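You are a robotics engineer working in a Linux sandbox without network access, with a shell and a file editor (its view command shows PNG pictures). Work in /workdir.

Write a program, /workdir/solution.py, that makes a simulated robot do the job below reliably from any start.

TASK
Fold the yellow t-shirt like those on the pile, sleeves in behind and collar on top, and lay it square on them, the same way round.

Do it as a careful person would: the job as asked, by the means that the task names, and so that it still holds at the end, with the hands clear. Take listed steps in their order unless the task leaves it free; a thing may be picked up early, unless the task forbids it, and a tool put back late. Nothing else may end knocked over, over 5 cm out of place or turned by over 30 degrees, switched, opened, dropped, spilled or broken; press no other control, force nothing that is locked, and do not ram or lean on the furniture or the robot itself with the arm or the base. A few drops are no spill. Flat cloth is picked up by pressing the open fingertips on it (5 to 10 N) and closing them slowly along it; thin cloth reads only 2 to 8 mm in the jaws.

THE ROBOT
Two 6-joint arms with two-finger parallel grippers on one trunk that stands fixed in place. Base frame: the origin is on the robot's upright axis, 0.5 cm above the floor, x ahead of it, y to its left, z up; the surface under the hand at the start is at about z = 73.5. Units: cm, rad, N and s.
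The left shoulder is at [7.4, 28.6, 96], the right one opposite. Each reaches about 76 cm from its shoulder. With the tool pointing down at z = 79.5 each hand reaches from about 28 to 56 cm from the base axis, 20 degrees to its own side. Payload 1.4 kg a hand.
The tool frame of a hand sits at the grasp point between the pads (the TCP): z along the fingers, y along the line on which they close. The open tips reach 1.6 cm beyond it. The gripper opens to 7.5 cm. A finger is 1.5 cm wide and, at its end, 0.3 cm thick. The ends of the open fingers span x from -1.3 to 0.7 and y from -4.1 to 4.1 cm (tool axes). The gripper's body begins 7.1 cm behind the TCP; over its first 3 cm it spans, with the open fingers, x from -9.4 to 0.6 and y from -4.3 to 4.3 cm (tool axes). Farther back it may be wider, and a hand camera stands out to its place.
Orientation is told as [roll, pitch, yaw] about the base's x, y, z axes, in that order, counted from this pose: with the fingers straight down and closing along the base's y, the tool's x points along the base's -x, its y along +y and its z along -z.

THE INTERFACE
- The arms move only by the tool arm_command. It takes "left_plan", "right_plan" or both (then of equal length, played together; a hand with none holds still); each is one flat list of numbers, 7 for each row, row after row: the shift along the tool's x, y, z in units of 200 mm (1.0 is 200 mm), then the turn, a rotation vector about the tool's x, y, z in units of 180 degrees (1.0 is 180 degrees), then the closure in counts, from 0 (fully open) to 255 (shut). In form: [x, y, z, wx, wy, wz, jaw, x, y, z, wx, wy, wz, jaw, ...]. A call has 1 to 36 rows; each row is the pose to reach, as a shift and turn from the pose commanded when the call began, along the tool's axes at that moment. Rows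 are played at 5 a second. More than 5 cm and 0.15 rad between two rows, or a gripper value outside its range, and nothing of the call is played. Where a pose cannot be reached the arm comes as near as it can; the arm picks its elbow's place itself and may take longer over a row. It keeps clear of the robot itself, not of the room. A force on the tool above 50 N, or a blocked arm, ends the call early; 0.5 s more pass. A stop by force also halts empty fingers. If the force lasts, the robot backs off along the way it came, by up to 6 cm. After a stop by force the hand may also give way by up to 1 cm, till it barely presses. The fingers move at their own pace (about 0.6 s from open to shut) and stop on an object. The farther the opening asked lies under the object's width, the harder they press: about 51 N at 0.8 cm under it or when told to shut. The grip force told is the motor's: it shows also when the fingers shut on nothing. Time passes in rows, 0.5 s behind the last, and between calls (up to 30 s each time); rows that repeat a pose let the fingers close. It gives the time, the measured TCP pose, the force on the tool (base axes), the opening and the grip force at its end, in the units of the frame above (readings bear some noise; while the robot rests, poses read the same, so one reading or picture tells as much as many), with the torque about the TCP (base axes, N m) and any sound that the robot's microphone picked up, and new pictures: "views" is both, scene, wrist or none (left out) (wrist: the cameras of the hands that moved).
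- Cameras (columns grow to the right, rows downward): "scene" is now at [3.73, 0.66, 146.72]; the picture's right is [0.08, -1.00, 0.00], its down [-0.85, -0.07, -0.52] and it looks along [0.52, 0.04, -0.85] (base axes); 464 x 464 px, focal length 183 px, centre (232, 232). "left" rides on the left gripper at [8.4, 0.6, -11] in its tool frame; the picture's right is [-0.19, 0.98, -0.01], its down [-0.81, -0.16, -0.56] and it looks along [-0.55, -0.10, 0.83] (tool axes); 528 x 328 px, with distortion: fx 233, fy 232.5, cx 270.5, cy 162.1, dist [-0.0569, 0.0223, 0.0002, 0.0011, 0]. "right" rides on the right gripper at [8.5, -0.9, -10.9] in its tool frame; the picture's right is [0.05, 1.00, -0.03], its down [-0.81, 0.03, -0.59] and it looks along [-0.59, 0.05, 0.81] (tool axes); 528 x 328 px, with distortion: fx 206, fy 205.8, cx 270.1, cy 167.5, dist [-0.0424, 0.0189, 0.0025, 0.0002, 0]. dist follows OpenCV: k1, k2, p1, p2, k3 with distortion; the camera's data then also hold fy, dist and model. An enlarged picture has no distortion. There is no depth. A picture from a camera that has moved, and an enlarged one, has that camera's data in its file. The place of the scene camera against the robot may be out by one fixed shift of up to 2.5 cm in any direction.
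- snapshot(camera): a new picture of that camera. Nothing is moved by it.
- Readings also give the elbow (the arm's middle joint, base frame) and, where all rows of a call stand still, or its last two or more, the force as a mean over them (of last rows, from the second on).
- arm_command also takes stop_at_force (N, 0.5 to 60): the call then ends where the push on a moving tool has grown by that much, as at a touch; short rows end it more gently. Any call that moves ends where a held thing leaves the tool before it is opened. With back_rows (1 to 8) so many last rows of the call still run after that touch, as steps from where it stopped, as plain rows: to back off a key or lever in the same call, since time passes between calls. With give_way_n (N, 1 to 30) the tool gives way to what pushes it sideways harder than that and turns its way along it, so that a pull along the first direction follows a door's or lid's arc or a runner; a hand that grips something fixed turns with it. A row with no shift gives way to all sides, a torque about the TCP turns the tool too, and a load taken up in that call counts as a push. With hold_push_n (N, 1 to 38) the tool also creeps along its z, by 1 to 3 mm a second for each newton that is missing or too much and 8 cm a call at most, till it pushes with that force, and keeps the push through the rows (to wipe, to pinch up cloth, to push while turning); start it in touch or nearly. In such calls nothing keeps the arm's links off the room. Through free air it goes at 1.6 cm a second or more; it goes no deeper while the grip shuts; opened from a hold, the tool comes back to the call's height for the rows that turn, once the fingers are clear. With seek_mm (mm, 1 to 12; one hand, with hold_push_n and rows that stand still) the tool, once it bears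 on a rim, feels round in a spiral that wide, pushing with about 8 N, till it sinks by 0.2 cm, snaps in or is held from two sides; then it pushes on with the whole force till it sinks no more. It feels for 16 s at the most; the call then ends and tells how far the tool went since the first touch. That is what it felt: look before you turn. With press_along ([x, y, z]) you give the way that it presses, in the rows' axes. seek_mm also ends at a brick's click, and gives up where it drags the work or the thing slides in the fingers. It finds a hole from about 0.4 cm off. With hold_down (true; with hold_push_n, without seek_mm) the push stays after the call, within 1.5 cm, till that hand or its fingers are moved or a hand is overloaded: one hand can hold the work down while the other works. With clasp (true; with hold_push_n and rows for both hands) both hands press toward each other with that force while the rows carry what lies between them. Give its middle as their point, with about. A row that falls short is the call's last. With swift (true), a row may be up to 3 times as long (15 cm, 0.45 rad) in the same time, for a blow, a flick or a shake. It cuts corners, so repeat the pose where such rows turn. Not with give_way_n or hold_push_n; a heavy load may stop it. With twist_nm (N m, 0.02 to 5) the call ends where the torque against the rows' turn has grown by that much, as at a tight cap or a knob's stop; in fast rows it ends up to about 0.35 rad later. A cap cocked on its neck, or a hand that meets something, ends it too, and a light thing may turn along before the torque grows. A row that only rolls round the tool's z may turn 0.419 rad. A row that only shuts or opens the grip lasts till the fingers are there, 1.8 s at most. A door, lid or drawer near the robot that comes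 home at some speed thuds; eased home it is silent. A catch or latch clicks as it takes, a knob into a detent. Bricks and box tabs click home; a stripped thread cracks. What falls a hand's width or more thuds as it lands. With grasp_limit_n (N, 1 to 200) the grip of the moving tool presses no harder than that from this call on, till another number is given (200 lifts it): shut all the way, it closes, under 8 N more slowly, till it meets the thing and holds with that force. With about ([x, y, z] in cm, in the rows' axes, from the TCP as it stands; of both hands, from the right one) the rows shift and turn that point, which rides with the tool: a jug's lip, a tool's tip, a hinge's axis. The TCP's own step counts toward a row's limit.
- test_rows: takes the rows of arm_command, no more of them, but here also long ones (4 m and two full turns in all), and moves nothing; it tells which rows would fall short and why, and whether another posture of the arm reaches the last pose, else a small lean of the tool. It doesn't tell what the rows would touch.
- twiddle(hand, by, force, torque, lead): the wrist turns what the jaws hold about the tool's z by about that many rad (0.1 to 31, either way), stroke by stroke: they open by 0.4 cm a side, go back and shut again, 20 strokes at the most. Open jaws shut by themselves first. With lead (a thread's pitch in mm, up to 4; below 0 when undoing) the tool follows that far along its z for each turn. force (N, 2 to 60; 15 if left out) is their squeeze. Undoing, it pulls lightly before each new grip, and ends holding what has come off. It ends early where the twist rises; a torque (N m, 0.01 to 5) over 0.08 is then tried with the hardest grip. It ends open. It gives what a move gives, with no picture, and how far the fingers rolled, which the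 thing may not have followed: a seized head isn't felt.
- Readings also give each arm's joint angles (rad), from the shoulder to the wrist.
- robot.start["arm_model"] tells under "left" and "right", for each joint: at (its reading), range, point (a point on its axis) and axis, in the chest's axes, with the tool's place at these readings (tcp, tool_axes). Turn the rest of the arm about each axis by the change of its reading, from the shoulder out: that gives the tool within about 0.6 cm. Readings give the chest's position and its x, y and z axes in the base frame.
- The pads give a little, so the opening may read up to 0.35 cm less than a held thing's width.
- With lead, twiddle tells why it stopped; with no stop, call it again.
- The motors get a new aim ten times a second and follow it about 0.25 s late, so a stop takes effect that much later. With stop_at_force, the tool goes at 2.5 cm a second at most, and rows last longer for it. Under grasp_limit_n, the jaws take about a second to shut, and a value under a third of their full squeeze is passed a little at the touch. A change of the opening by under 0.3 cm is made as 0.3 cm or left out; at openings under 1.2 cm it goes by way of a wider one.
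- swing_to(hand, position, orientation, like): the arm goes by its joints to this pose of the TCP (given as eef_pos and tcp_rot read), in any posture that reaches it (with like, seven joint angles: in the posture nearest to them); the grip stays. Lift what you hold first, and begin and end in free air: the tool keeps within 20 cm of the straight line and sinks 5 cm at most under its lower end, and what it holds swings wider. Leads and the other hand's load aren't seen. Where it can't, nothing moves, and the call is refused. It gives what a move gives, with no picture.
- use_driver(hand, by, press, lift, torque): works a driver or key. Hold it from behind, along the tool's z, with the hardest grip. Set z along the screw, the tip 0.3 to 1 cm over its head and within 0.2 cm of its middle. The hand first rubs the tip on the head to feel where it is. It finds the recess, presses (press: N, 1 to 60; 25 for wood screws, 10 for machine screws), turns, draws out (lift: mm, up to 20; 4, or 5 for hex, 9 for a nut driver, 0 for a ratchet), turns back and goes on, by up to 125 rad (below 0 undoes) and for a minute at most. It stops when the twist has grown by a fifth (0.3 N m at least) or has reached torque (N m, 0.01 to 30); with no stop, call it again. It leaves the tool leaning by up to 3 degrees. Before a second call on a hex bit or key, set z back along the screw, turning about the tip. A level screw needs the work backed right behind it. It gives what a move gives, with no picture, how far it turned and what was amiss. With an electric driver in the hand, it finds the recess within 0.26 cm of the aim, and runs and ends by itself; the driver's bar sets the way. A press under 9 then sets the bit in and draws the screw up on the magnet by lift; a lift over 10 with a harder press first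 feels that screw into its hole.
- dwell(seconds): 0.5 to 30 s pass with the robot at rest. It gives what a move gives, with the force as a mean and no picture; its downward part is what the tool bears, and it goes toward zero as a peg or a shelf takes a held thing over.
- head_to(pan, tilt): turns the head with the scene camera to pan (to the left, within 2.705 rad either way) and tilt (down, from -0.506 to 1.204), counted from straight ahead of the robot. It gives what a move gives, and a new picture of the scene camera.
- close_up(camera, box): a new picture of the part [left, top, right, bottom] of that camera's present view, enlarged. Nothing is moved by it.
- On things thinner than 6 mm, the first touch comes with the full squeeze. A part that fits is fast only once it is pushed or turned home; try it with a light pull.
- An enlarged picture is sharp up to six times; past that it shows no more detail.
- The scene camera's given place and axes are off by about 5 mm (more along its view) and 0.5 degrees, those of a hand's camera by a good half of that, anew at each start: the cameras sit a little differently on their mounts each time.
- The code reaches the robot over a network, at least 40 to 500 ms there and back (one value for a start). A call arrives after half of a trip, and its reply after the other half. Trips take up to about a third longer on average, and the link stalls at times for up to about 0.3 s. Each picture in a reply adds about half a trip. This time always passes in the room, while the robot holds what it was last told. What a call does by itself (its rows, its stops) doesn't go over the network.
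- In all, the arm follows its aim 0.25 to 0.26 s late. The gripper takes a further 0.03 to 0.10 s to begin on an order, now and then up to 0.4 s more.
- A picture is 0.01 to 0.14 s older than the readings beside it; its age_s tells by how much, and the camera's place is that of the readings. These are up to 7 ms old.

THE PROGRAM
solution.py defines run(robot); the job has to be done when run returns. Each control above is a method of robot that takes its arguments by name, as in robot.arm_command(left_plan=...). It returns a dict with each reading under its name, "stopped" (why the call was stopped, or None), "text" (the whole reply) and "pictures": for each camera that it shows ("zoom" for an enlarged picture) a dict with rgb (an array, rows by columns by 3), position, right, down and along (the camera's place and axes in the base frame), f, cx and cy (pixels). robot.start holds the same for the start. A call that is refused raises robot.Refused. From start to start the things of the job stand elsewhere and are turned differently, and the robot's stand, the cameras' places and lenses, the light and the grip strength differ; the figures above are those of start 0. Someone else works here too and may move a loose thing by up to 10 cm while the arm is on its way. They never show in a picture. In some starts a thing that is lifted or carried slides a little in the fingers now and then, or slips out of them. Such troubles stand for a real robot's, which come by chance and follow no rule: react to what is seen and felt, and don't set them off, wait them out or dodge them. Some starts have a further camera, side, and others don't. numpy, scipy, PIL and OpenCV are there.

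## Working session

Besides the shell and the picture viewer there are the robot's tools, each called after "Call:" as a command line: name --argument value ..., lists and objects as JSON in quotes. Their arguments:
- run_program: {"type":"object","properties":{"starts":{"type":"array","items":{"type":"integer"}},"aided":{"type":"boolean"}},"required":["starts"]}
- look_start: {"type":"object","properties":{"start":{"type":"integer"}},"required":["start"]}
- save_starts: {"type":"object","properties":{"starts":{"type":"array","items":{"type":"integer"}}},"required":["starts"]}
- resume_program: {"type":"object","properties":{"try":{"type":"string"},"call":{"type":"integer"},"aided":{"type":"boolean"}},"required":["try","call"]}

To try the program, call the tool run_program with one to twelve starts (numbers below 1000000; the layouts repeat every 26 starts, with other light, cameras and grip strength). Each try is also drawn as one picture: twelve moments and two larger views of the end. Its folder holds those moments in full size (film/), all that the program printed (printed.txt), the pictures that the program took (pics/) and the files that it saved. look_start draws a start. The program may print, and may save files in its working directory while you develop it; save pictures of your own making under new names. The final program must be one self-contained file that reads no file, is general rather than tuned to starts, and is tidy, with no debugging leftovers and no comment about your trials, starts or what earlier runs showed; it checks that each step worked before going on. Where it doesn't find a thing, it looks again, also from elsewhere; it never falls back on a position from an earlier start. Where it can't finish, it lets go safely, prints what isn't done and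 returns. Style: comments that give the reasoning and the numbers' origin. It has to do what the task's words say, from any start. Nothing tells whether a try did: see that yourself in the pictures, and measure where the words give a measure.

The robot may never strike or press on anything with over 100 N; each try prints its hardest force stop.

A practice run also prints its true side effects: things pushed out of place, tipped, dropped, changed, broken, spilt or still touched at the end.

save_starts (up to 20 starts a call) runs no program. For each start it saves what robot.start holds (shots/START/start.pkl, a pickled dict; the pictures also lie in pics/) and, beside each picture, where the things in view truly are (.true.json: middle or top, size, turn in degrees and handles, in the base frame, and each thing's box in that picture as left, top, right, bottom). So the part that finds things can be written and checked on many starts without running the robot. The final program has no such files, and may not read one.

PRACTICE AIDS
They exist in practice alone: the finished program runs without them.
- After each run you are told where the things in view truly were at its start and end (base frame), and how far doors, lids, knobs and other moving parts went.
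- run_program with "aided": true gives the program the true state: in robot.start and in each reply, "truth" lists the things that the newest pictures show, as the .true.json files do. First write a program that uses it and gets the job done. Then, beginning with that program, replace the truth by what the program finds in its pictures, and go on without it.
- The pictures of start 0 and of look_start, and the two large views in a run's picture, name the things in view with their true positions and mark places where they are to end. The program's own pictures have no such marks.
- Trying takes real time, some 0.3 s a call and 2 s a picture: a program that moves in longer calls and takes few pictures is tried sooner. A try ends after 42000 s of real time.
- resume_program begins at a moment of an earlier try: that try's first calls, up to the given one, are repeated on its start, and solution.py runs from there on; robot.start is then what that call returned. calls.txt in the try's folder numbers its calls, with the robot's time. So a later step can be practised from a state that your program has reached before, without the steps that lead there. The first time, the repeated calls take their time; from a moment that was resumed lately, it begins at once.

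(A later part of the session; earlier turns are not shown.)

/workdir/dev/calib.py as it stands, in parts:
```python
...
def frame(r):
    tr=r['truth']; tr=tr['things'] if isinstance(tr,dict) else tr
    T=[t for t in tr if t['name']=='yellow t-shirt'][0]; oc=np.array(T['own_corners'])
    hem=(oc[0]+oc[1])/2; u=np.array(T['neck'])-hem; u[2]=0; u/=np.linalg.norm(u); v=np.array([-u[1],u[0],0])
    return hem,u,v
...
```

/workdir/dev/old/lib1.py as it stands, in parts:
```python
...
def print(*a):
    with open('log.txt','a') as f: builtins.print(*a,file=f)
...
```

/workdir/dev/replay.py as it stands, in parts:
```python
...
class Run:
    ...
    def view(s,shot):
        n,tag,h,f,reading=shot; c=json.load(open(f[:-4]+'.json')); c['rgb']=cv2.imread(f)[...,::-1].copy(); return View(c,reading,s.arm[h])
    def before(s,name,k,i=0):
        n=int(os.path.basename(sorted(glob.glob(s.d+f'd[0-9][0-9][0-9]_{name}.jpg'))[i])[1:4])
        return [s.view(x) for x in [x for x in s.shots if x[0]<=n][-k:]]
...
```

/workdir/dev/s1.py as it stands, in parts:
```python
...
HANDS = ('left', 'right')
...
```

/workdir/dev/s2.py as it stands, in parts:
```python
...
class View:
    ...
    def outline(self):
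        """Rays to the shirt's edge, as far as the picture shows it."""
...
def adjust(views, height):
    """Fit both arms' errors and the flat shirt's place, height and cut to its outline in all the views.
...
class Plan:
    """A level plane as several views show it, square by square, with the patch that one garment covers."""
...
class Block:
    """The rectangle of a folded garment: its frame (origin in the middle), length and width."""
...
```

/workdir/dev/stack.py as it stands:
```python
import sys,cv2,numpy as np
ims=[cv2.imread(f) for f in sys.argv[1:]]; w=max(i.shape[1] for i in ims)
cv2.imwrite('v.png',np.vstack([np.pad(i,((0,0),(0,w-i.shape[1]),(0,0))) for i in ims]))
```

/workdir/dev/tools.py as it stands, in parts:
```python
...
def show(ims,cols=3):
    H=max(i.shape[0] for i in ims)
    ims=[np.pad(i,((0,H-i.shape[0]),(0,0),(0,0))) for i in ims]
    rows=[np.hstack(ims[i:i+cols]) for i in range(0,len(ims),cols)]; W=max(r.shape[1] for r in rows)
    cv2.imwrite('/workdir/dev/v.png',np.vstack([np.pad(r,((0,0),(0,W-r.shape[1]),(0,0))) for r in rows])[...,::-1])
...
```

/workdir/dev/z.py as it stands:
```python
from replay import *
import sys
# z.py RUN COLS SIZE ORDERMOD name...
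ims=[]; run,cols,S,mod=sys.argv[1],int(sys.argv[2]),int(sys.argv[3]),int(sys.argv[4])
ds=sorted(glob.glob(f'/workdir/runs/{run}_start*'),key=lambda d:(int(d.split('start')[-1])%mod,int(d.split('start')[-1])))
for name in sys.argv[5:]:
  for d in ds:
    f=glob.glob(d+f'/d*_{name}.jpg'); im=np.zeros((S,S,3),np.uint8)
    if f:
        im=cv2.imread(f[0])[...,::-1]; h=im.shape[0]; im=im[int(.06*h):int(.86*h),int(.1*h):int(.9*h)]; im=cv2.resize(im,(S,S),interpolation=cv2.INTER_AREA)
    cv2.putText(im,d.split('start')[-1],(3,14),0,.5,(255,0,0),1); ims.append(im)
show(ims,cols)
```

Call:
run_program --starts '[52,56,59,60,61,62,65,68,69,70,71,76]'

```text
start 52: the program ran to its end; ended at 326 s after 194 calls; force stops 0; side effects: none; picture: runs/032_start52/film.png
truly, at the start (base frame, cm): yellow t-shirt middle [49.4, -4.1, 73.7], its own corners (two of the hem, then the upper outer ends) [[29.2, 11.4, 73.6], [28.6, -18.7, 73.7], [59.1, -27.3, 73.8], [60.0, 18.7, 73.8]], the middle of its top edge [67.4, -4.4, 73.6], 100% lying open; folded teal t-shirt middle [29.6, -41.2, 76.4]; folded pink t-shirt middle [29.0, -40.7, 74.4]
truly, at the end (base frame, cm): yellow t-shirt middle [29.6, -39.8, 78.1], its own corners (two of the hem, then the upper outer ends) [[37.1, -30.5, 73.7], [36.8, -46.8, 78.2], [30.3, -36.3, 77.4], [34.2, -43.2, 78.9]], the middle of its top edge [40.5, -39.7, 76.5], 30% lying open; folded teal t-shirt middle [29.6, -41.3, 76.1]; folded pink t-shirt middle [29.0, -40.7, 74.3]; table bell middle [50.6, -66.4, 78.4], turned 57.0 degrees
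The shirt lies on the pile: size within 2.3 cm, edges within 2.6 cm, nothing sticking out by over 1.0 cm.
it does not lie there neatly

start 56: the program ran to its end; ended at 319 s after 194 calls; force stops 0; side effects: none; picture: runs/032_start56/film.png
truly, at the start (base frame, cm): yellow t-shirt middle [48.4, 12.2, 74.0], its own corners (two of the hem, then the upper outer ends) [[27.3, 26.4, 74.0], [28.6, -3.7, 74.0], [59.5, -10.3, 74.1], [57.5, 35.7, 74.1]], the middle of its top edge [66.4, 13.0, 73.9], 100% lying open; folded teal t-shirt middle [40.4, -29.0, 76.7]; folded pink t-shirt middle [39.5, -29.1, 74.7]; descaler canister middle [40.7, 55.7, 79.8], turned -74.0 degrees
truly, at the end (base frame, cm): yellow t-shirt middle [40.4, -29.6, 78.0], its own corners (two of the hem, then the upper outer ends) [[44.4, -18.6, 78.4], [47.5, -26.4, 78.1], [39.0, -27.4, 77.7], [45.3, -30.8, 78.8]], the middle of its top edge [48.3, -23.1, 77.7], 28% lying open; folded teal t-shirt middle [40.3, -29.1, 76.2]; folded pink t-shirt middle [39.5, -29.1, 74.6]; descaler canister middle [40.7, 55.7, 79.8], turned -74.0 degrees
The shirt lies on the pile: size within 0.7 cm, edges within 0.9 cm, nothing sticking out by over 0.8 cm.

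start 59: the program ran to its end; ended at 308 s after 194 calls; force stops 0; side effects: none; picture: runs/032_start59/film.png
truly, at the start (base frame, cm): yellow t-shirt middle [44.9, 2.2, 74.8], its own corners (two of the hem, then the upper outer ends) [[20.3, 8.4, 74.8], [31.6, -19.5, 74.8], [63.0, -15.4, 74.9], [45.7, 27.3, 74.9]], the middle of its top edge [61.7, 8.9, 74.7], 100% lying open; tin pail middle [39.1, 51.4, 82.1], turned -142.0 degrees; folded teal t-shirt middle [44.0, -40.1, 77.5]; folded pink t-shirt middle [43.3, -40.6, 75.5]
truly, at the end (base frame, cm): yellow t-shirt middle [43.6, -43.7, 78.8], its own corners (two of the hem, then the upper outer ends) [[39.9, -32.6, 79.3], [48.6, -34.5, 79.0], [38.9, -43.3, 78.6], [48.5, -41.7, 79.2]], the middle of its top edge [46.3, -34.0, 79.3], 28% lying open; folded teal t-shirt middle [43.9, -40.2, 77.1]; tin pail middle [39.1, 51.4, 82.1], turned -142.0 degrees; folded pink t-shirt middle [43.2, -40.6, 75.4]
The shirt lies on the pile: size within 0.5 cm, edges within 2.3 cm, nothing sticking out by over 0.9 cm.

start 60: the program ran to its end; ended at 347 s after 200 calls; force stops 0; side effects: none; picture: runs/032_start60/film.png
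truly, at the start (base frame, cm): yellow t-shirt middle [42.4, -10.3, 73.5], its own corners (two of the hem, then the upper outer ends) [[21.3, 3.9, 73.5], [22.7, -26.2, 73.5], [53.6, -32.8, 73.6], [51.5, 13.2, 73.6]], the middle of its top edge [60.4, -9.4, 73.5], 100% lying open; folded teal t-shirt middle [24.2, -54.4, 76.2]; folded pink t-shirt middle [24.2, -53.6, 74.3]
truly, at the end (base frame, cm): yellow t-shirt middle [23.6, -53.3, 77.5], its own corners (two of the hem, then the upper outer ends) [[35.5, -55.8, 77.9], [24.5, -65.9, 78.2], [24.1, -47.8, 76.9], [22.6, -58.7, 77.7]], the middle of its top edge [30.5, -61.2, 77.4], 29% lying open; folded teal t-shirt middle [24.1, -54.4, 75.7]; folded pink t-shirt middle [24.1, -53.5, 74.1]
The shirt lies on the pile: size within 2.0 cm, edges within 1.7 cm, nothing sticking out by over 1.2 cm.

start 61: the program ran to its end; ended at 358 s after 194 calls; force stops 0; side effects: none; picture: runs/032_start61/film.png
truly, at the start (base frame, cm): yellow t-shirt middle [45.2, 1.1, 73.8], its own corners (two of the hem, then the upper outer ends) [[31.0, 22.2, 73.8], [20.8, -6.1, 73.8], [46.9, -24.0, 73.9], [62.5, 19.3, 73.9]], the middle of its top edge [62.2, -5.0, 73.8], 100% lying open; folded teal t-shirt middle [27.6, -31.0, 76.5]; folded pink t-shirt middle [26.9, -30.6, 74.6]
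truly, at the end (base frame, cm): yellow t-shirt middle [25.4, -32.1, 77.9], its own corners (two of the hem, then the upper outer ends) [[34.5, -24.1, 78.5], [36.1, -36.5, 78.6], [24.3, -27.2, 77.5], [28.4, -36.4, 78.4]], the middle of its top edge [35.4, -31.4, 77.9], 28% lying open; folded teal t-shirt middle [27.6, -31.4, 76.1]; folded pink t-shirt middle [26.9, -30.7, 74.4]; table bell middle [27.0, -59.7, 78.5], turned -37.0 degrees
The shirt lies on the pile: size within 0.4 cm, edges within 1.1 cm, nothing sticking out by over 0.7 cm.

start 62: the program ran to its end; ended at 320 s after 194 calls; force stops 0; side effects: none; picture: runs/032_start62/film.png
truly, at the start (base frame, cm): yellow t-shirt middle [49.2, 3.4, 74.9], its own corners (two of the hem, then the upper outer ends) [[31.0, 21.2, 74.9], [26.7, -8.6, 75.0], [55.9, -20.8, 75.0], [62.4, 24.7, 75.0]], the middle of its top edge [67.0, 0.8, 74.9], 100% lying open; folded teal t-shirt middle [38.3, -39.3, 77.6]; folded pink t-shirt middle [37.7, -38.7, 75.7]; tin pail middle [45.6, 50.3, 82.2], turned 139.0 degrees
truly, at the end (base frame, cm): yellow t-shirt middle [36.6, -39.4, 79.0], its own corners (two of the hem, then the upper outer ends) [[47.8, -35.3, 79.1], [44.7, -44.3, 79.3], [35.8, -36.5, 78.4], [38.6, -43.7, 79.7]], the middle of its top edge [46.4, -40.4, 79.8], 26% lying open; folded teal t-shirt middle [38.2, -39.4, 77.2]; folded pink t-shirt middle [37.7, -38.7, 75.5]; tin pail middle [45.6, 50.3, 82.2], turned 139.0 degrees
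The shirt lies on the pile: size within 0.3 cm, edges within 0.5 cm, nothing sticking out by over 1.4 cm.

start 65: the program ran to its end; ended at 327 s after 194 calls; force stops 0; side effects: none; picture: runs/032_start65/film.png
truly, at the start (base frame, cm): yellow t-shirt middle [41.5, -0.6, 74.1], its own corners (two of the hem, then the upper outer ends) [[19.2, 11.6, 74.0], [23.2, -18.2, 74.1], [54.5, -22.1, 74.1], [48.5, 23.5, 74.1]], the middle of its top edge [59.4, 1.8, 74.0], 100% lying open; folded teal t-shirt middle [34.8, -40.2, 76.7]; folded pink t-shirt middle [34.0, -39.8, 74.8]; plastic cup middle [66.1, -44.7, 79.9], turned 177.0 degrees
truly, at the end (base frame, cm): yellow t-shirt middle [34.5, -41.1, 77.9], its own corners (two of the hem, then the upper outer ends) [[42.0, -33.4, 78.7], [42.5, -42.9, 77.6], [33.6, -36.0, 77.6], [39.3, -43.5, 78.7]], the middle of its top edge [45.0, -37.9, 77.6], 28% lying open; folded teal t-shirt middle [34.7, -40.2, 76.1]; folded pink t-shirt middle [34.0, -39.8, 74.6]; round canister middle [42.8, 47.6, 78.8], turned 161.0 degrees; plastic cup middle [66.1, -44.7, 79.9], turned 177.0 degrees; soap flakes packet middle [73.8, 31.7, 84.8], turned -51.0 degrees
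The shirt lies on the pile: size within 2.1 cm, edges within 1.6 cm, nothing sticking out by over 1.0 cm.

start 68: the program ran to its end; ended at 317 s after 194 calls; force stops 0; side effects: none; picture: runs/032_start68/film.png
truly, at the start (base frame, cm): yellow t-shirt middle [42.0, -5.3, 74.0], its own corners (two of the hem, then the upper outer ends) [[17.4, 1.1, 73.9], [28.5, -26.9, 74.0], [59.8, -23.0, 74.1], [42.9, 19.8, 74.1]], the middle of its top edge [58.7, 1.3, 73.9], 100% lying open; folded teal t-shirt middle [37.0, -39.3, 76.7]; folded pink t-shirt middle [36.5, -38.7, 74.7]
truly, at the end (base frame, cm): yellow t-shirt middle [36.1, -40.1, 78.1], its own corners (two of the hem, then the upper outer ends) [[47.5, -35.0, 78.6], [44.4, -44.8, 78.1], [35.3, -36.8, 77.4], [38.0, -45.0, 78.5]], the middle of its top edge [46.2, -42.7, 77.8], 29% lying open; folded teal t-shirt middle [36.9, -39.4, 76.3]; folded pink t-shirt middle [36.4, -38.7, 74.6]; starch packet middle [72.1, 43.1, 82.8], turned -129.0 degrees
The shirt lies on the pile: size within 0.9 cm, edges within 1.2 cm, nothing sticking out by over 0.9 cm.

start 69: the program ran to its end; ended at 369 s after 194 calls; force stops 0; side effects: none; picture: runs/032_start69/film.png
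truly, at the start (base frame, cm): yellow t-shirt middle [45.7, -3.7, 74.6], its own corners (two of the hem, then the upper outer ends) [[23.0, 7.7, 74.5], [28.1, -22.0, 74.6], [59.5, -24.6, 74.6], [51.8, 20.7, 74.6]], the middle of its top edge [63.5, -0.6, 74.5], 100% lying open; folded teal t-shirt middle [43.3, -49.8, 77.3]; folded pink t-shirt middle [43.4, -49.0, 75.3]; table bell middle [36.2, 42.1, 79.2], turned 90.0 degrees; canning jar middle [54.7, 41.6, 80.6], turned -132.0 degrees
truly, at the end (base frame, cm): yellow t-shirt middle [41.7, -49.0, 78.6], its own corners (two of the hem, then the upper outer ends) [[54.3, -53.8, 79.6], [43.9, -59.5, 79.2], [46.4, -45.7, 78.3], [38.9, -53.3, 78.7]], the middle of its top edge [46.1, -58.1, 78.9], 29% lying open; table bell middle [36.2, 42.1, 79.2], turned 90.0 degrees; folded teal t-shirt middle [43.1, -49.8, 76.8]; canning jar middle [54.7, 41.6, 80.6], turned -132.0 degrees; folded pink t-shirt middle [43.3, -49.0, 75.2]
The shirt lies on the pile: size within 0.6 cm, edges within 0.8 cm, nothing sticking out by over 1.1 cm.

start 70: the program ran to its end; ended at 327 s after 192 calls; force stops 0; side effects: none; picture: runs/032_start70/film.png
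truly, at the start (base frame, cm): yellow t-shirt middle [38.3, -1.4, 75.1], its own corners (two of the hem, then the upper outer ends) [[17.1, 12.5, 75.1], [18.7, -17.6, 75.2], [49.7, -23.8, 75.2], [47.1, 22.1, 75.2]], the middle of its top edge [56.3, -0.4, 75.1], 100% lying open; folded teal t-shirt middle [29.7, -44.9, 77.8]; folded pink t-shirt middle [29.1, -45.5, 75.9]
truly, at the end (base frame, cm): yellow t-shirt middle [30.6, -46.7, 78.9], its own corners (two of the hem, then the upper outer ends) [[25.7, -35.6, 79.7], [35.3, -39.1, 78.9], [29.7, -46.8, 78.5], [33.9, -44.4, 79.8]], the middle of its top edge [31.1, -36.5, 79.4], 28% lying open; folded pink t-shirt middle [29.1, -45.5, 75.7]; fabric dye box middle [65.0, 41.7, 79.9], turned 21.0 degrees
The shirt lies on the pile: size within 0.7 cm, edges within 1.2 cm, nothing sticking out by over 0.7 cm.

start 71: the program ran to its end; ended at 326 s after 192 calls; force stops 0; side effects: none; picture: runs/032_start71/film.png
truly, at the start (base frame, cm): yellow t-shirt middle [40.4, 3.1, 73.5], its own corners (two of the hem, then the upper outer ends) [[18.5, 16.0, 73.5], [21.5, -14.0, 73.6], [52.7, -18.8, 73.6], [48.2, 27.0, 73.6]], the middle of its top edge [58.3, 4.9, 73.5], 100% lying open; folded teal t-shirt middle [36.4, -46.7, 76.2]; folded pink t-shirt middle [35.6, -46.7, 74.3]
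truly, at the end (base frame, cm): yellow t-shirt middle [34.9, -48.4, 77.4], its own corners (two of the hem, then the upper outer ends) [[40.0, -37.3, 78.4], [44.5, -44.8, 77.9], [32.1, -47.2, 76.8], [39.8, -50.7, 77.7]], the middle of its top edge [43.2, -43.2, 78.1], 27% lying open; folded teal t-shirt middle [36.4, -46.8, 75.7]; folded pink t-shirt middle [35.6, -46.7, 74.1]; table bell middle [55.1, 46.9, 78.2], turned 149.0 degrees; plastic cup middle [68.0, -48.2, 79.3], turned -24.0 degrees
The shirt lies on the pile: size within 0.8 cm, edges within 1.6 cm, nothing sticking out by over 0.7 cm.

start 76: the program ran to its end; ended at 318 s after 194 calls; force stops 0; side effects: none; picture: runs/032_start76/film.png
truly, at the start (base frame, cm): yellow t-shirt middle [46.7, 9.2, 74.1], its own corners (two of the hem, then the upper outer ends) [[24.6, 21.8, 74.0], [28.1, -8.1, 74.1], [59.4, -12.5, 74.1], [54.0, 33.2, 74.1]], the middle of its top edge [64.6, 11.3, 74.0], 100% lying open; folded teal t-shirt middle [48.5, -28.3, 76.7]; folded pink t-shirt middle [47.8, -28.8, 74.8]
truly, at the end (base frame, cm): yellow t-shirt middle [48.4, -26.7, 78.2], its own corners (two of the hem, then the upper outer ends) [[41.3, -16.5, 75.1], [53.9, -20.5, 77.3], [46.0, -24.4, 77.4], [52.1, -24.4, 79.1]], the middle of its top edge [48.5, -16.7, 77.2], 26% lying open; folded teal t-shirt middle [48.4, -28.3, 76.4]; folded pink t-shirt middle [47.8, -28.8, 74.7]; starch packet middle [57.0, 58.4, 82.8], turned 146.0 degrees
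The shirt lies on the pile: size within 0.5 cm, edges within 2.0 cm, nothing sticking out by over 0.7 cm.
its collar does not show where the pile has its own
```

```bash
cd /workdir/dev && cp s1.py old/s1_032.py; cp s2.py old/s2_032.py; cp s3.py old/s3_032.py; ./sum.sh 032 'PILE|PLACED' | cut -c1-200 && python fin.py 032 placed 1 && cp v.png a.png && python z.py 032 6 216 1 placedz && python stack.py a.png v.png; ls ../runs | sed 's/_start.*//' | uniq | tail -5
```

```text
52: EDGES [ 0.7 0.9 1.6 16.8 17.6 17.6];WIDTH 16.5 17.2;BUNDLE 19.1 17.2 2.9;GRIP [-1.4 -0.1 -0.7] 84 1.5 0.0;0
56: EDGES [ 1. 0.8 1. 16.2 17.5 18. ];WIDTH 16.8 17.5;BUNDLE 18.1 17.5 -0.3;GRIP [-1.2 -0.1 -0.2] 82 1.5 0.8;0
59: EDGES [ 0.7 1.3 2. 16.1 17.5 17.4];WIDTH 16.0 16.5;BUNDLE 18.7 16.9 1.2;GRIP [-1.6 -0.2 -0.4] 98 1.5 1.3;0
60: EDGES [-0.8 0.9 4. 15.2 16.9 17.7];WIDTH 15.2 15.6;BUNDLE 17.4 16.5 -0.7;GRIP [-1.4 -0.2 -2.2] 96 1.5 -0.7;0
61: EDGES [ 1.4 1.5 1.5 17.3 18. 18.3];WIDTH 16.5 17.0;BUNDLE 19.6 17.4 4.1;GRIP [-1.5 -0.1 -0.7] 90 1.5 0.1;0
62: EDGES [ 0.3 1.1 1.4 16.7 17.7 17.4];WIDTH 16.8 17.0;BUNDLE 18.9 17.8 4.4;GRIP [-1.3 -0.1 -0.4] 90 1.5 -0.0;0
65: EDGES [ 0.2 0.8 1.2 14.6 16.8 18. ];WIDTH 15.8 16.2;BUNDLE 19.0 16.1 11.8;GRIP [-1.7 -1.1 0.4] 88 1.5 0.2;0
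68: EDGES [ 1.3 1.2 1.7 16.8 17.4 17.8];WIDTH 16.3 16.8;BUNDLE 19.0 17.2 0.6;GRIP [-1.5 -0.3 -0.4] 92 1.5 -0.0;0
69: EDGES [ 0.8 1.5 2.3 16.9 17.8 18.3];WIDTH 16.2 16.7;BUNDLE 19.1 16.8 2.9;GRIP [-1.5 -0. -0.1] 87 1.5 -0.9;0
70: EDGES [ 0.8 0.4 0.6 15.9 17.7 18.1];WIDTH 17.1 17.3;BUNDLE 18.9 17.9 1.2;GRIP [-1.3 -0.2 -0.1] 86 1.5 1.5;0
71: EDGES [ 0.8 1.2 1.5 16.4 17.6 17.7];WIDTH 16.5 16.6;BUNDLE 19.8 17.5 2.9;GRIP [-1.3 -0.1 -0.2] 97 1.5 0.6;0
76: EDGES [ 0.6 1.1 0.7 16.7 18.2 17.8];WIDTH 17.2 17.5;BUNDLE 18.7 17.7 6.6;GRIP [-1.2 0. -0.1] 77 1.5 1.4;0
 52 size +2.2 +0.9 off +1.0 +2.2 yaw  +0 stick 1.1 0.3 fill 0.85 over +0.5 -1.4 +3.2 +2.8
 56 size +0.6 +0.6 off +0.5 -0.0 yaw  -5 stick 0.9 0.2 fill 0.90 over +0.1 +0.5 +2.0 +0.8
 59 size +0.4 +0.1 off -2.1 -0.3 yaw  +6 stick 1.0 0.4 fill 0.89 over +3.1 +1.0 -0.7 +0.6
 60 size +1.0 +2.0 off +0.3 +0.8 yaw  -5 stick 1.1 0.3 fill 0.83 over +1.6 +1.1 +2.3 +2.6
 61 size +0.2 +0.5 off -0.9 -0.3 yaw  +3 stick 0.7 0.3 fill 0.90 over +1.2 +0.5 +0.3 +0.6
 62 size +0.2 +0.1 off -0.4 +0.2 yaw  +2 stick 1.4 0.2 fill 0.86 over +1.0 +0.2 +1.0 +0.4
 65 size +2.0 +0.3 off +0.5 -0.4 yaw  +2 stick 1.0 0.1 fill 0.90 over +0.5 +0.8 +2.4 -0.1
 68 size +1.1 +1.0 off +0.2 -0.7 yaw  -4 stick 0.9 0.6 fill 0.88 over +0.7 +1.9 +1.9 +0.3
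 69 size +0.2 +0.5 off -0.4 -0.5 yaw  +2 stick 1.0 1.0 fill 0.86 over +0.8 +1.2 +1.0 +1.2
 70 size +0.4 +0.6 off -0.3 -0.8 yaw  -4 stick 0.7 0.3 fill 0.90 over +0.9 +1.3 +1.0 +0.4
 71 size +0.8 +0.1 off -1.1 -0.1 yaw  +2 stick 0.6 0.5 fill 0.91 over +1.6 +0.2 -0.2 +0.7
 76 size +0.4 -0.2 off +1.7 +0.3 yaw  +7 stick 0.7 0.4 fill 0.85 over -1.4 -0.5 +3.2 +1.1
025
026
027
028
032
```

View /workdir/dev/v.png

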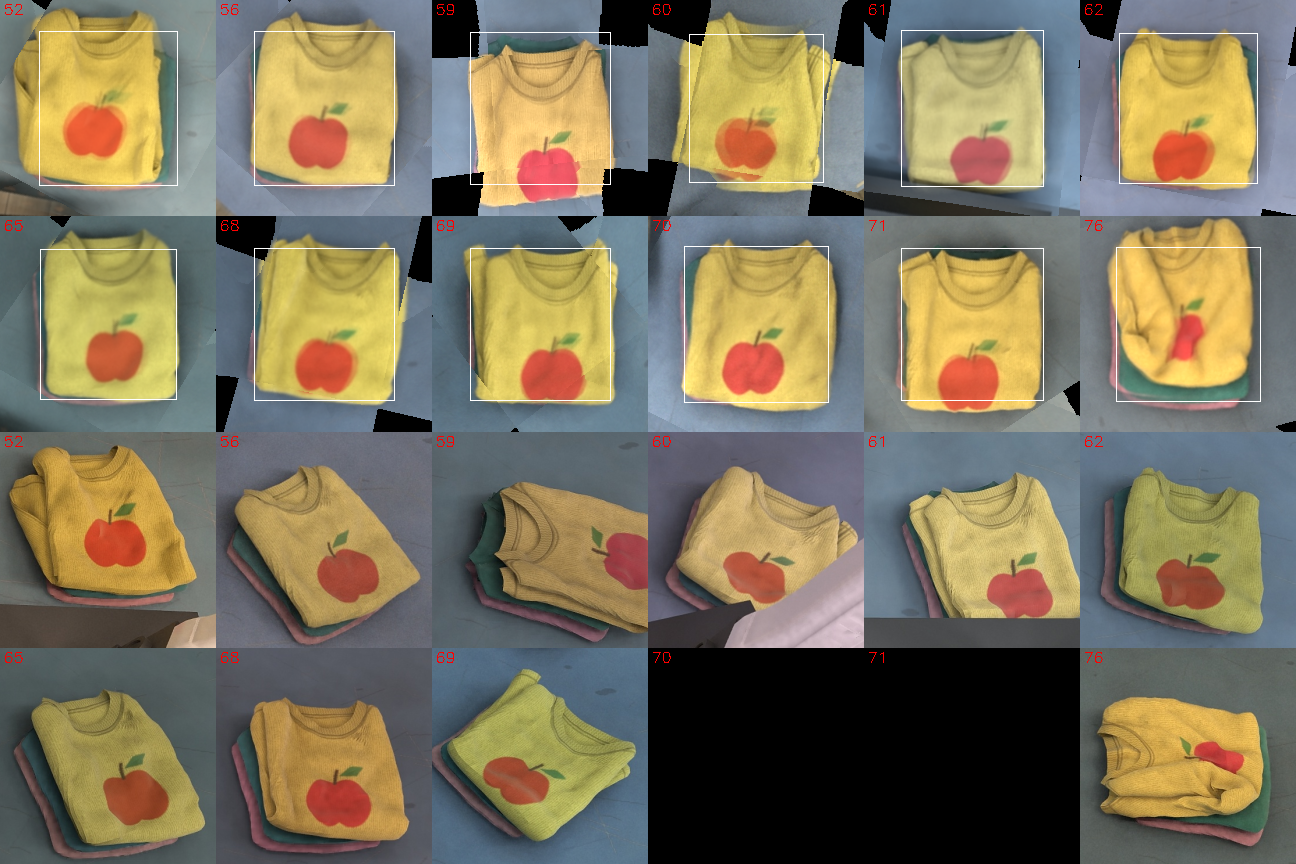

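```bash
cd /workdir/dev && cat st.py; python st.py 032 76,52,60,69,59 laid creased strip2 bundlez unpatted placed
```

```text
from replay import *
import sys
# st.py RUN starts,.. name..
ims=[]
for s in sys.argv[2].split(','):
    for k in sys.argv[3:]:
        f=sorted(glob.glob(f'/workdir/runs/{sys.argv[1]}_start{s}/d*_{k}.jpg'))
        if not f: ims.append(np.zeros((220,220,3),np.uint8)); continue
        im=cv2.imread(f[-1])[...,::-1]
        if im.shape[1]==528: im=im[:300,120:420]
        elif not k.endswith('z'):
            m=largest(im[...,1].astype(int)-im[...,2]>35); r,c=np.int32(ndimage.center_of_mass(m)); h=int((15 if k in('bundle','placed','flat','unpatted') else 23)/.15); im=np.pad(im,((h,h),(h,h),(0,0)))[r:r+2*h,c:c+2*h]
        im=cv2.resize(im,(220,220),interpolation=cv2.INTER_AREA); cv2.putText(im,s,(3,14),0,.5,(255,0,0),1); ims.append(im)
show(ims,6 if 6%(len(sys.argv)-3)==0 else len(sys.argv)-3)
```

View /workdir/dev/v.png

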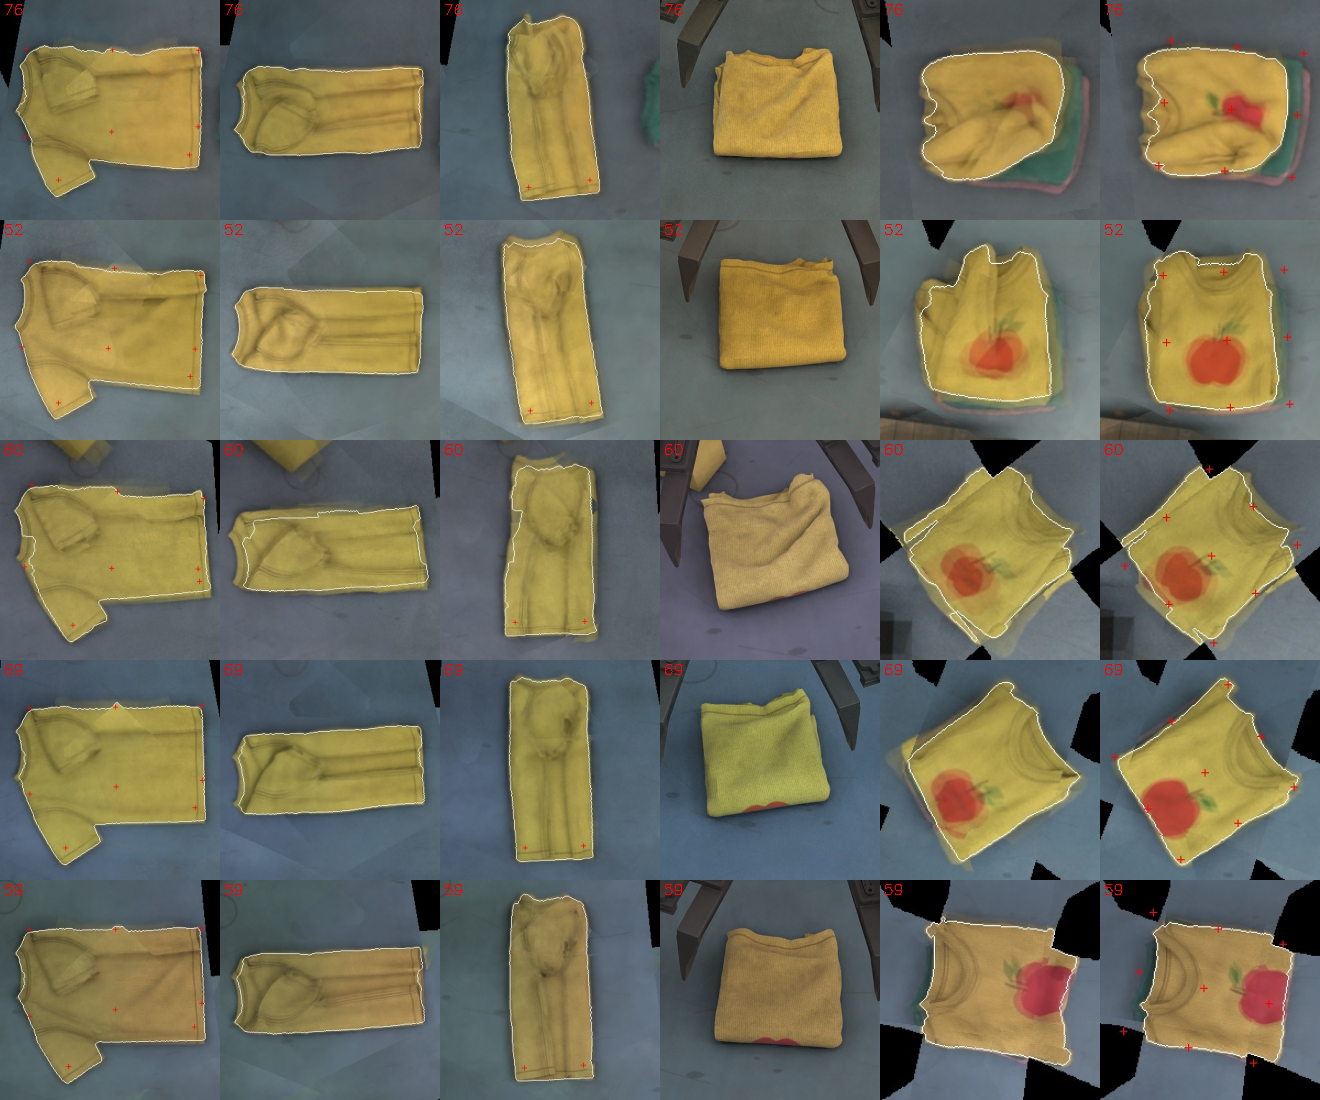

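```bash
cd /workdir/dev && for s in 76 52 59; do echo == $s; grep -E 'lay_on_pile|lay/|lay |smooth|pinch/set_down' ../runs/032_start$s/log.txt | tail -11 | cut -c1-150; done
```

```text
== 76
162 pinch/set_down [1104s t=231.3]  |r [47.7  1.4  4.6] lean5 lev-5 F[-1.6 -2.3  0.5] o7.48 
165 pinch/set_down [1112s t=233.3]  |r [47.2  1.3  0.6] lean4 lev-4 F[1.7 2.8 6.3] o7.48 
166 lay_on_pile/pinch [1163s t=236.8]  |r [50.2  1.5  0.9] lean7 lev-7 F[-3.2 -1.6 10.1] o0.77 
167 lay_on_pile/haul [1206s t=240.0]  |r [53.7  1.9 18.8] lean23 lev-20 F[-3.8 -2.7 -2. ] o0.44 
168 lay_on_pile/haul [1271s t=244.2]  |r [ 48.9 -15.5  19.5] lean5 lev1 F[2.9 0.1 0.8] o0.44 
172 lay_on_pile/lay [1386s t=250.1]  |r [ 47.5 -32.6   8.6] lean32 lev31 F[0.9 0.8 0.5] o0.44 
173 lay_on_pile/lay [1411s t=252.1]  |r [ 46.8 -37.1  13.5] lean33 lev32 F[-1.2  1.8 -0.5] o3.96 
181 smooth/pat [1517s t=271.9]  |r [ 49.7 -30.7  11.5] lean1 lev1 F[-2.6 -0.3 -1.3] o5.83 
182 smooth/pat [1610s t=280.4]  |r [ 46.4 -29.5  10.6] lean1 lev-1 F[ 1.   0.2 -0.9] o5.06 
183 smooth/pat [1802s t=298.3]  |r [ 52.6 -30.6  11.7] lean1 lev1 F[-2.5  0.1  0.2] o5.81 
184 smooth/pat [1839s t=302.7]  |r [ 52.5 -31.9  10.9] lean1 lev-1 F[-0.3  0.4 -1.8] o7.48 
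== 52
162 pinch/set_down [1119s t=244.8]  |r [46.8  1.2  4.9] lean5 lev-5 F[-0.8  0.1  1.2] o7.45 
165 pinch/set_down [1126s t=247.0]  |r [46.3  0.9  0.4] lean4 lev-4 F[-3.2 -1.5  3.9] o7.45 
166 lay_on_pile/pinch [1171s t=250.6]  |r [49.1  1.   0.3] lean5 lev-5 F[-0.6  2.5  9. ] o0.84 
167 lay_on_pile/haul [1213s t=253.7]  |r [53.1  1.2 19. ] lean23 lev-19 F[ 2.1  1.6 -0.9] o0.8 
168 lay_on_pile/haul [1299s t=259.2]  |r [ 39.9 -40.4  20.3] lean0 lev0 F[ 3.7 -1.3  0.3] o0.65 
172 lay_on_pile/lay [1413s t=265.3]  |r [ 23.4 -41.7   8.1] lean7 lev-7 F[-1.8  0.   0.6] o0.65 
173 lay_on_pile/lay [1433s t=267.4]  |r [ 20.4 -41.5  14.1] lean1 lev1 F[ 0.5 -1.9 -0.6] o3.99 
181 smooth/pat [1535s t=287.9]  |r [ 24.4 -38.7  11. ] lean1 lev0 F[ 1.9 -0.3  0.3] o5.78 
182 smooth/pat [1606s t=296.3]  |r [ 26.  -36.4  10.9] lean1 lev-0 F[-1.9 -0.4 -0.7] o4.98 
183 smooth/pat [1684s t=304.6]  |r [ 23.9 -41.6  11. ] lean3 lev-0 F[-0.4 -0.4  0.4] o5.85 
184 smooth/pat [1721s t=308.9]  |r [ 22.6 -41.7  12. ] lean4 lev-1 F[ 2.3 -0.2  0.2] o7.45 
== 59
162 pinch/set_down [1054s t=227.4]  |r [49.1  1.1  4.5] lean9 lev-8 F[-2.9 -3.1  1. ] o7.46 
165 pinch/set_down [1062s t=229.4]  |r [48.6  1.   0.7] lean7 lev-6 F[-2.6 -3.4  5.4] o7.46 
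166 lay_on_pile/pinch [1110s t=232.4]  |r [51.2  1.   0.6] lean11 lev-10 F[-4.9 -2.9  8.2] o0.98 
167 lay_on_pile/haul [1163s t=235.4]  |r [55.3  1.  19.7] lean28 lev-22 F[-2.2 -1.  -0.3] o0.96 
168 lay_on_pile/haul [1368s t=239.7]  |r [ 47.6 -27.3  20.3] lean6 lev-4 F[0.7 0.1 0.1] o0.91 
172 lay_on_pile/lay [1674s t=245.7]  |r [ 42.9 -44.8   8.3] lean29 lev27 F[-3.   1.7  0.2] o0.89 
173 lay_on_pile/lay [1710s t=247.9]  |r [ 41.8 -49.5  13.6] lean30 lev29 F[-3.8  2.8 -0.2] o4.03 
181 smooth/pat [1797s t=267.7]  |r [ 43.5 -47.5  11.5] lean1 lev1 F[-2.4  0.7 -0.5] o5.83 
182 smooth/pat [1918s t=280.7]  |r [ 41.  -45.2  10.8] lean1 lev-1 F[ 1.7 -1.9 -0.1] o5.02 
183 smooth/pat [1964s t=288.7]  |r [ 45.8 -48.5  11.3] lean1 lev1 F[-3.8  2.  -0.9] o5.81 
184 smooth/pat [1982s t=293.0]  |r [ 45.4 -49.9  10.8] lean1 lev-1 F[-1.8  1.7 -1.3] o7.49 
```

```bash
cd /workdir/dev && cat > seg.py <<'E'
from replay import *
import sys
r=Run(sys.argv[1]); ims=[]
for v in r.before(sys.argv[2],4,0):
    im=v.rgb.copy(); cv2.drawContours(im,cv2.findContours(np.uint8(v.shirt&v.clear),cv2.RETR_LIST,cv2.CHAIN_APPROX_NONE)[0],-1,(255,255,255),1); ims.append(im)
show(ims,2)
E
python seg.py 032_start60 strip2; grep SHIRT ../runs/032_start*/log.txt | sed -E 's/([0-9]\.[0-9])[0-9]+/\1/g; s/  +/ /g; s/.*start//; s/array//g' | cut -c1-260
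```

```text
52/log.txt:SHIRT [26.4 -3. 73.9] -2.4 39.3 [0.4 0.3 0.4 0.5 0.3 0.3 0.3 0.5 0.3 0.3 0.3 0.4 0.3 0.3 0.3 0.3 0.4 0.3] [([ 1. , 0.7, 0.2, 0.8, 0.8, -3. ]), ([ 0.7, 0.2, -3.1, 13.8, -2.7, 0.5])]
56/log.txt:SHIRT [28.4 11.1 73.4] 2.5 39.0 [0.3 0.4 0.5 0.3 0.1 0.3 0.4 0.4 0.3 0.3 0.3 0.4 0.4 0.3 0.3 0.2 0.4 0.3] [([-0.6, 0.5, -0.3, 1.6, -0.8, -3.5]), ([-0.4, 1.1, 0.5, -3.6, -0.1, -3.6])]
59/log.txt:SHIRT [25.9 -5.5 73.9] 22.3 39.0 [0.3 0.4 0.4 0.4 0.4 0.3 0.2 0.3 0.4 0.3 0.3 0.3 0.4 0.4 0.4 0.3 0.4 0.4] [([-0.8, 0.9, -0.9, 1.9, -2.2, -1.8]), ([-0.7, 0.8, 0.2, -1.3, -1.9, 3.8])]
60/log.txt:SHIRT [ 22.4 -10.3 72.9] 1.8 38.8 [ 0.3 0.4 0.3 0.5 0.3 0.3 0.3 0.4 0.4 0.2 0.4 0.5 65.3 0.3 0.4 0.6 0.4 0.4] [([ 0.5, 0.3, 0.5, -0.3, 0.8, -0.3]), ([ 0.8, 5.4, -0.9, -4.4, 1.1, 2.4])]
61/log.txt:SHIRT [26.4 7.7 73.5] -20.3 38.9 [0.3 0.3 0.4 0.3 0.3 0.4 0.3 0.4 0.4 0.4 0.3 0.3 0.4 0.3 0.3 0.3 0.3 0.3] [([ 0. , 0.6, 0.8, -2.7, -0.7, -0.7]), ([-0. , 0.6, -0.7, 1.2, 3. , -0.4])]
62/log.txt:SHIRT [30. 6.3 73.9] 352.0 38.5 [0.3 0.3 0.4 0.4 0.3 0.2 0.3 0.4 0.3 0.3 0.3 0.4 0.6 0.3 0.3 0.3 0.4 0.4] [([ 0. , 0. , 0.1, -0.9, 1.8, -0.3]), ([ 0.1, 1.3, 0.2, -3.5, 1.7, 0.2])]
65/log.txt:SHIRT [21.8 -3.2 73.5] 7.5 38.8 [0.4 0.4 0.4 0.5 0.4 0.4 0.4 0.4 0.4 0.2 0.3 0.4 0.4 0.3 0.3 0.3 0.4 0.4] [([ 0. , 0.6, -1.1, 2.1, 0.8, -2.6]), ([ 0.2, 0.8, 0.3, -4. , 0.7, 4.2])]
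68/log.txt:SHIRT [ 23.1 -12.6 73.5] 21.7 38.9 [0.3 0.3 0.3 0.6 0.4 0.3 0.4 0.4 0.4 0.3 0.3 0.3 0.4 0.3 0.6 0.3 0.4 0.4] [([ 0.1, 0.5, -0.4, -0.4, 3.1, -3.8]), ([-0. , 0.7, 0.8, 0.1, 1.5, -0.9])]
69/log.txt:SHIRT [24.9 -7.3 73.9] 8.7 39.0 [0.3 0.3 0.4 0.5 0.3 0.2 0.3 0.3 0.4 0.2 0.3 0.4 0.4 0.4 0.3 0.3 0.4 0.4] [([ 0.3, 0.8, 0. , -0.6, -0.4, 2. ]), ([ 0.3, 0.8, -1.3, 4.1, 2. , 1. ])]
70/log.txt:SHIRT [17.2 -2.5 74. ] 3.7 39.4 [0.4 0.3 0.4 0.4 0.5 0.4 0.3 0.5 0.4 0.3 0.3 0.4 0.4 0.4 0.4 0.3 0.5 0.4] [([ 0.1, 1. , -0.5, 2.1, 2.5, -3.2]), ([ 0.2, 0.6, 1.1, -1. , 0.2, 0.9])]
71/log.txt:SHIRT [20. 0.8 73.2] 5.9 39.0 [0.3 0.3 0.3 0.4 0.3 0.2 0.3 0.3 0.4 0.3 0.3 0.5 0.5 0.4 0.3 0.3 0.5 0.4] [([-0.2, 0.4, -0.1, 1.7, -0. , 1.2]), ([-0.2, 0.7, 0.5, -1.2, 0.4, -0.4])]
76/log.txt:SHIRT [24.9 6.9 73.7] 6.7 39.4 [0.3 0.4 0.4 0.3 0.4 0.3 0.3 0.3 0.4 0.2 0.4 0.4 0.4 0.4 0.2 0.4 0.3] [([ 0.5, 0.6, -0.9, 4. , 1.7, -1.7]), ([0.4, 0.6, 0.2, 3.2, 1.3, 2.8])]
```

View /workdir/dev/v.png

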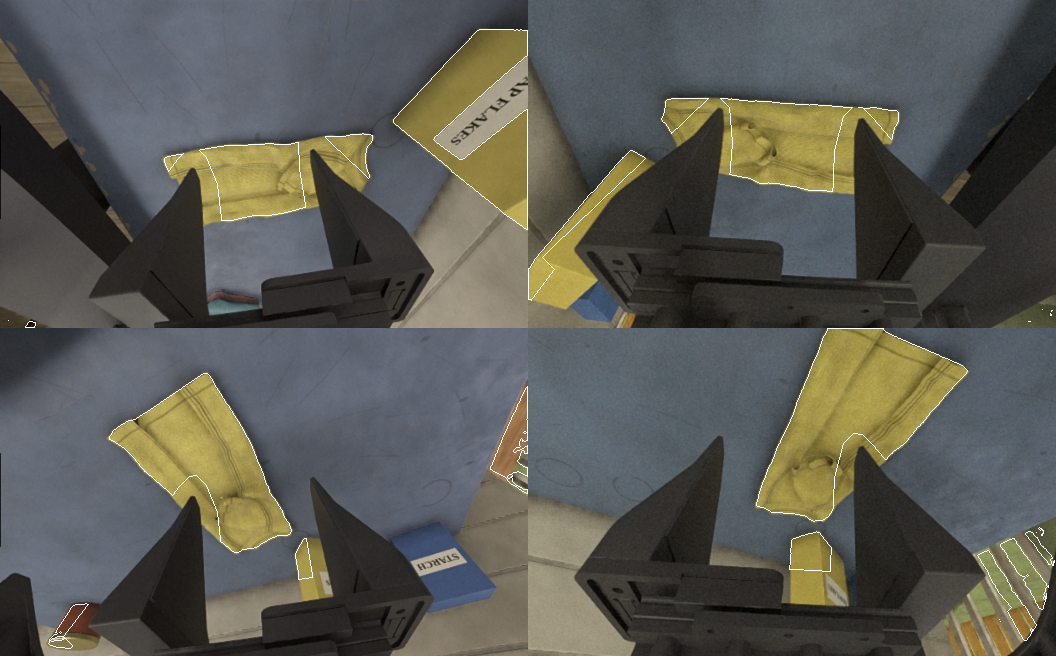

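```bash
cd /workdir/dev && cat > recal.py <<'E'
from replay import *
import sys,time
r=Run(sys.argv[1]); old={h:r.arm[h].error.copy() for h in HANDS}
for h in HANDS: r.arm[h].error=np.zeros(15)
views=[r.view(s) for s in r.shots[:18]]; views=[v for v in views if len(v.outline())>30]
for k in range(2):
    t=time.time(); e,sh,cut,m=adjust(views,73.5); print(round(time.time()-t,1),sh.origin,m,[np.degrees(x[:6]) for x in e],[x[6:9] for x in e])
    bad=[v for v,x in zip(views,m) if x>1.5]; views=[v for v,x in zip(views,m) if x<1.5]
    if k==0: b0=bad
for name,E in (('old',[old[h] for h in HANDS]),('new',e)):
    for h,x in zip(HANDS,E): r.arm[h].error=x
    plan=Plan(r.before('strip2',4,0),np.r_[46,0,(sh.origin[2]-.3 if name=='new' else r.table)+.5],36); B=Block(plan,0); print(name,B.length,B.width,B.frame.origin)
E
python recal.py 032_start60
```

```text
2.5 [ 22.43 -10.26  72.93] [ 0.33  0.36  0.31  0.46  0.28  0.28  0.35  0.43  0.36  0.23  0.43  0.48 65.29  0.25  0.36  0.57  0.39  0.41] [array([ 0.54,  0.32,  0.51, -0.34,  0.79, -0.32]), array([ 0.77,  5.43, -0.85, -4.41,  1.06,  2.38])] [array([ 1.06,  0.79, -0.56]), array([-1.08, -0.83,  2.14])]
2.4 [ 22.47 -11.08  73.2 ] [0.32 0.29 0.28 0.51 0.29 0.28 0.35 0.4  0.41 0.26 0.39 0.39 0.25 0.28 0.34 0.4  0.33] [array([-0.19,  0.44,  0.81, -0.88,  0.95, -0.31]), array([-0.06,  0.89,  0.22, -3.19,  0.95,  0.46])] [array([ 0.57, -0.14,  0.12]), array([-0.59,  0.12,  0.72])]
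old 34.97617549897297 17.286167438226272 [46.56 -0.24 73.13]
new 37.11261122938874 17.401862762056908 [47.57 -0.23 73.4 ]
```

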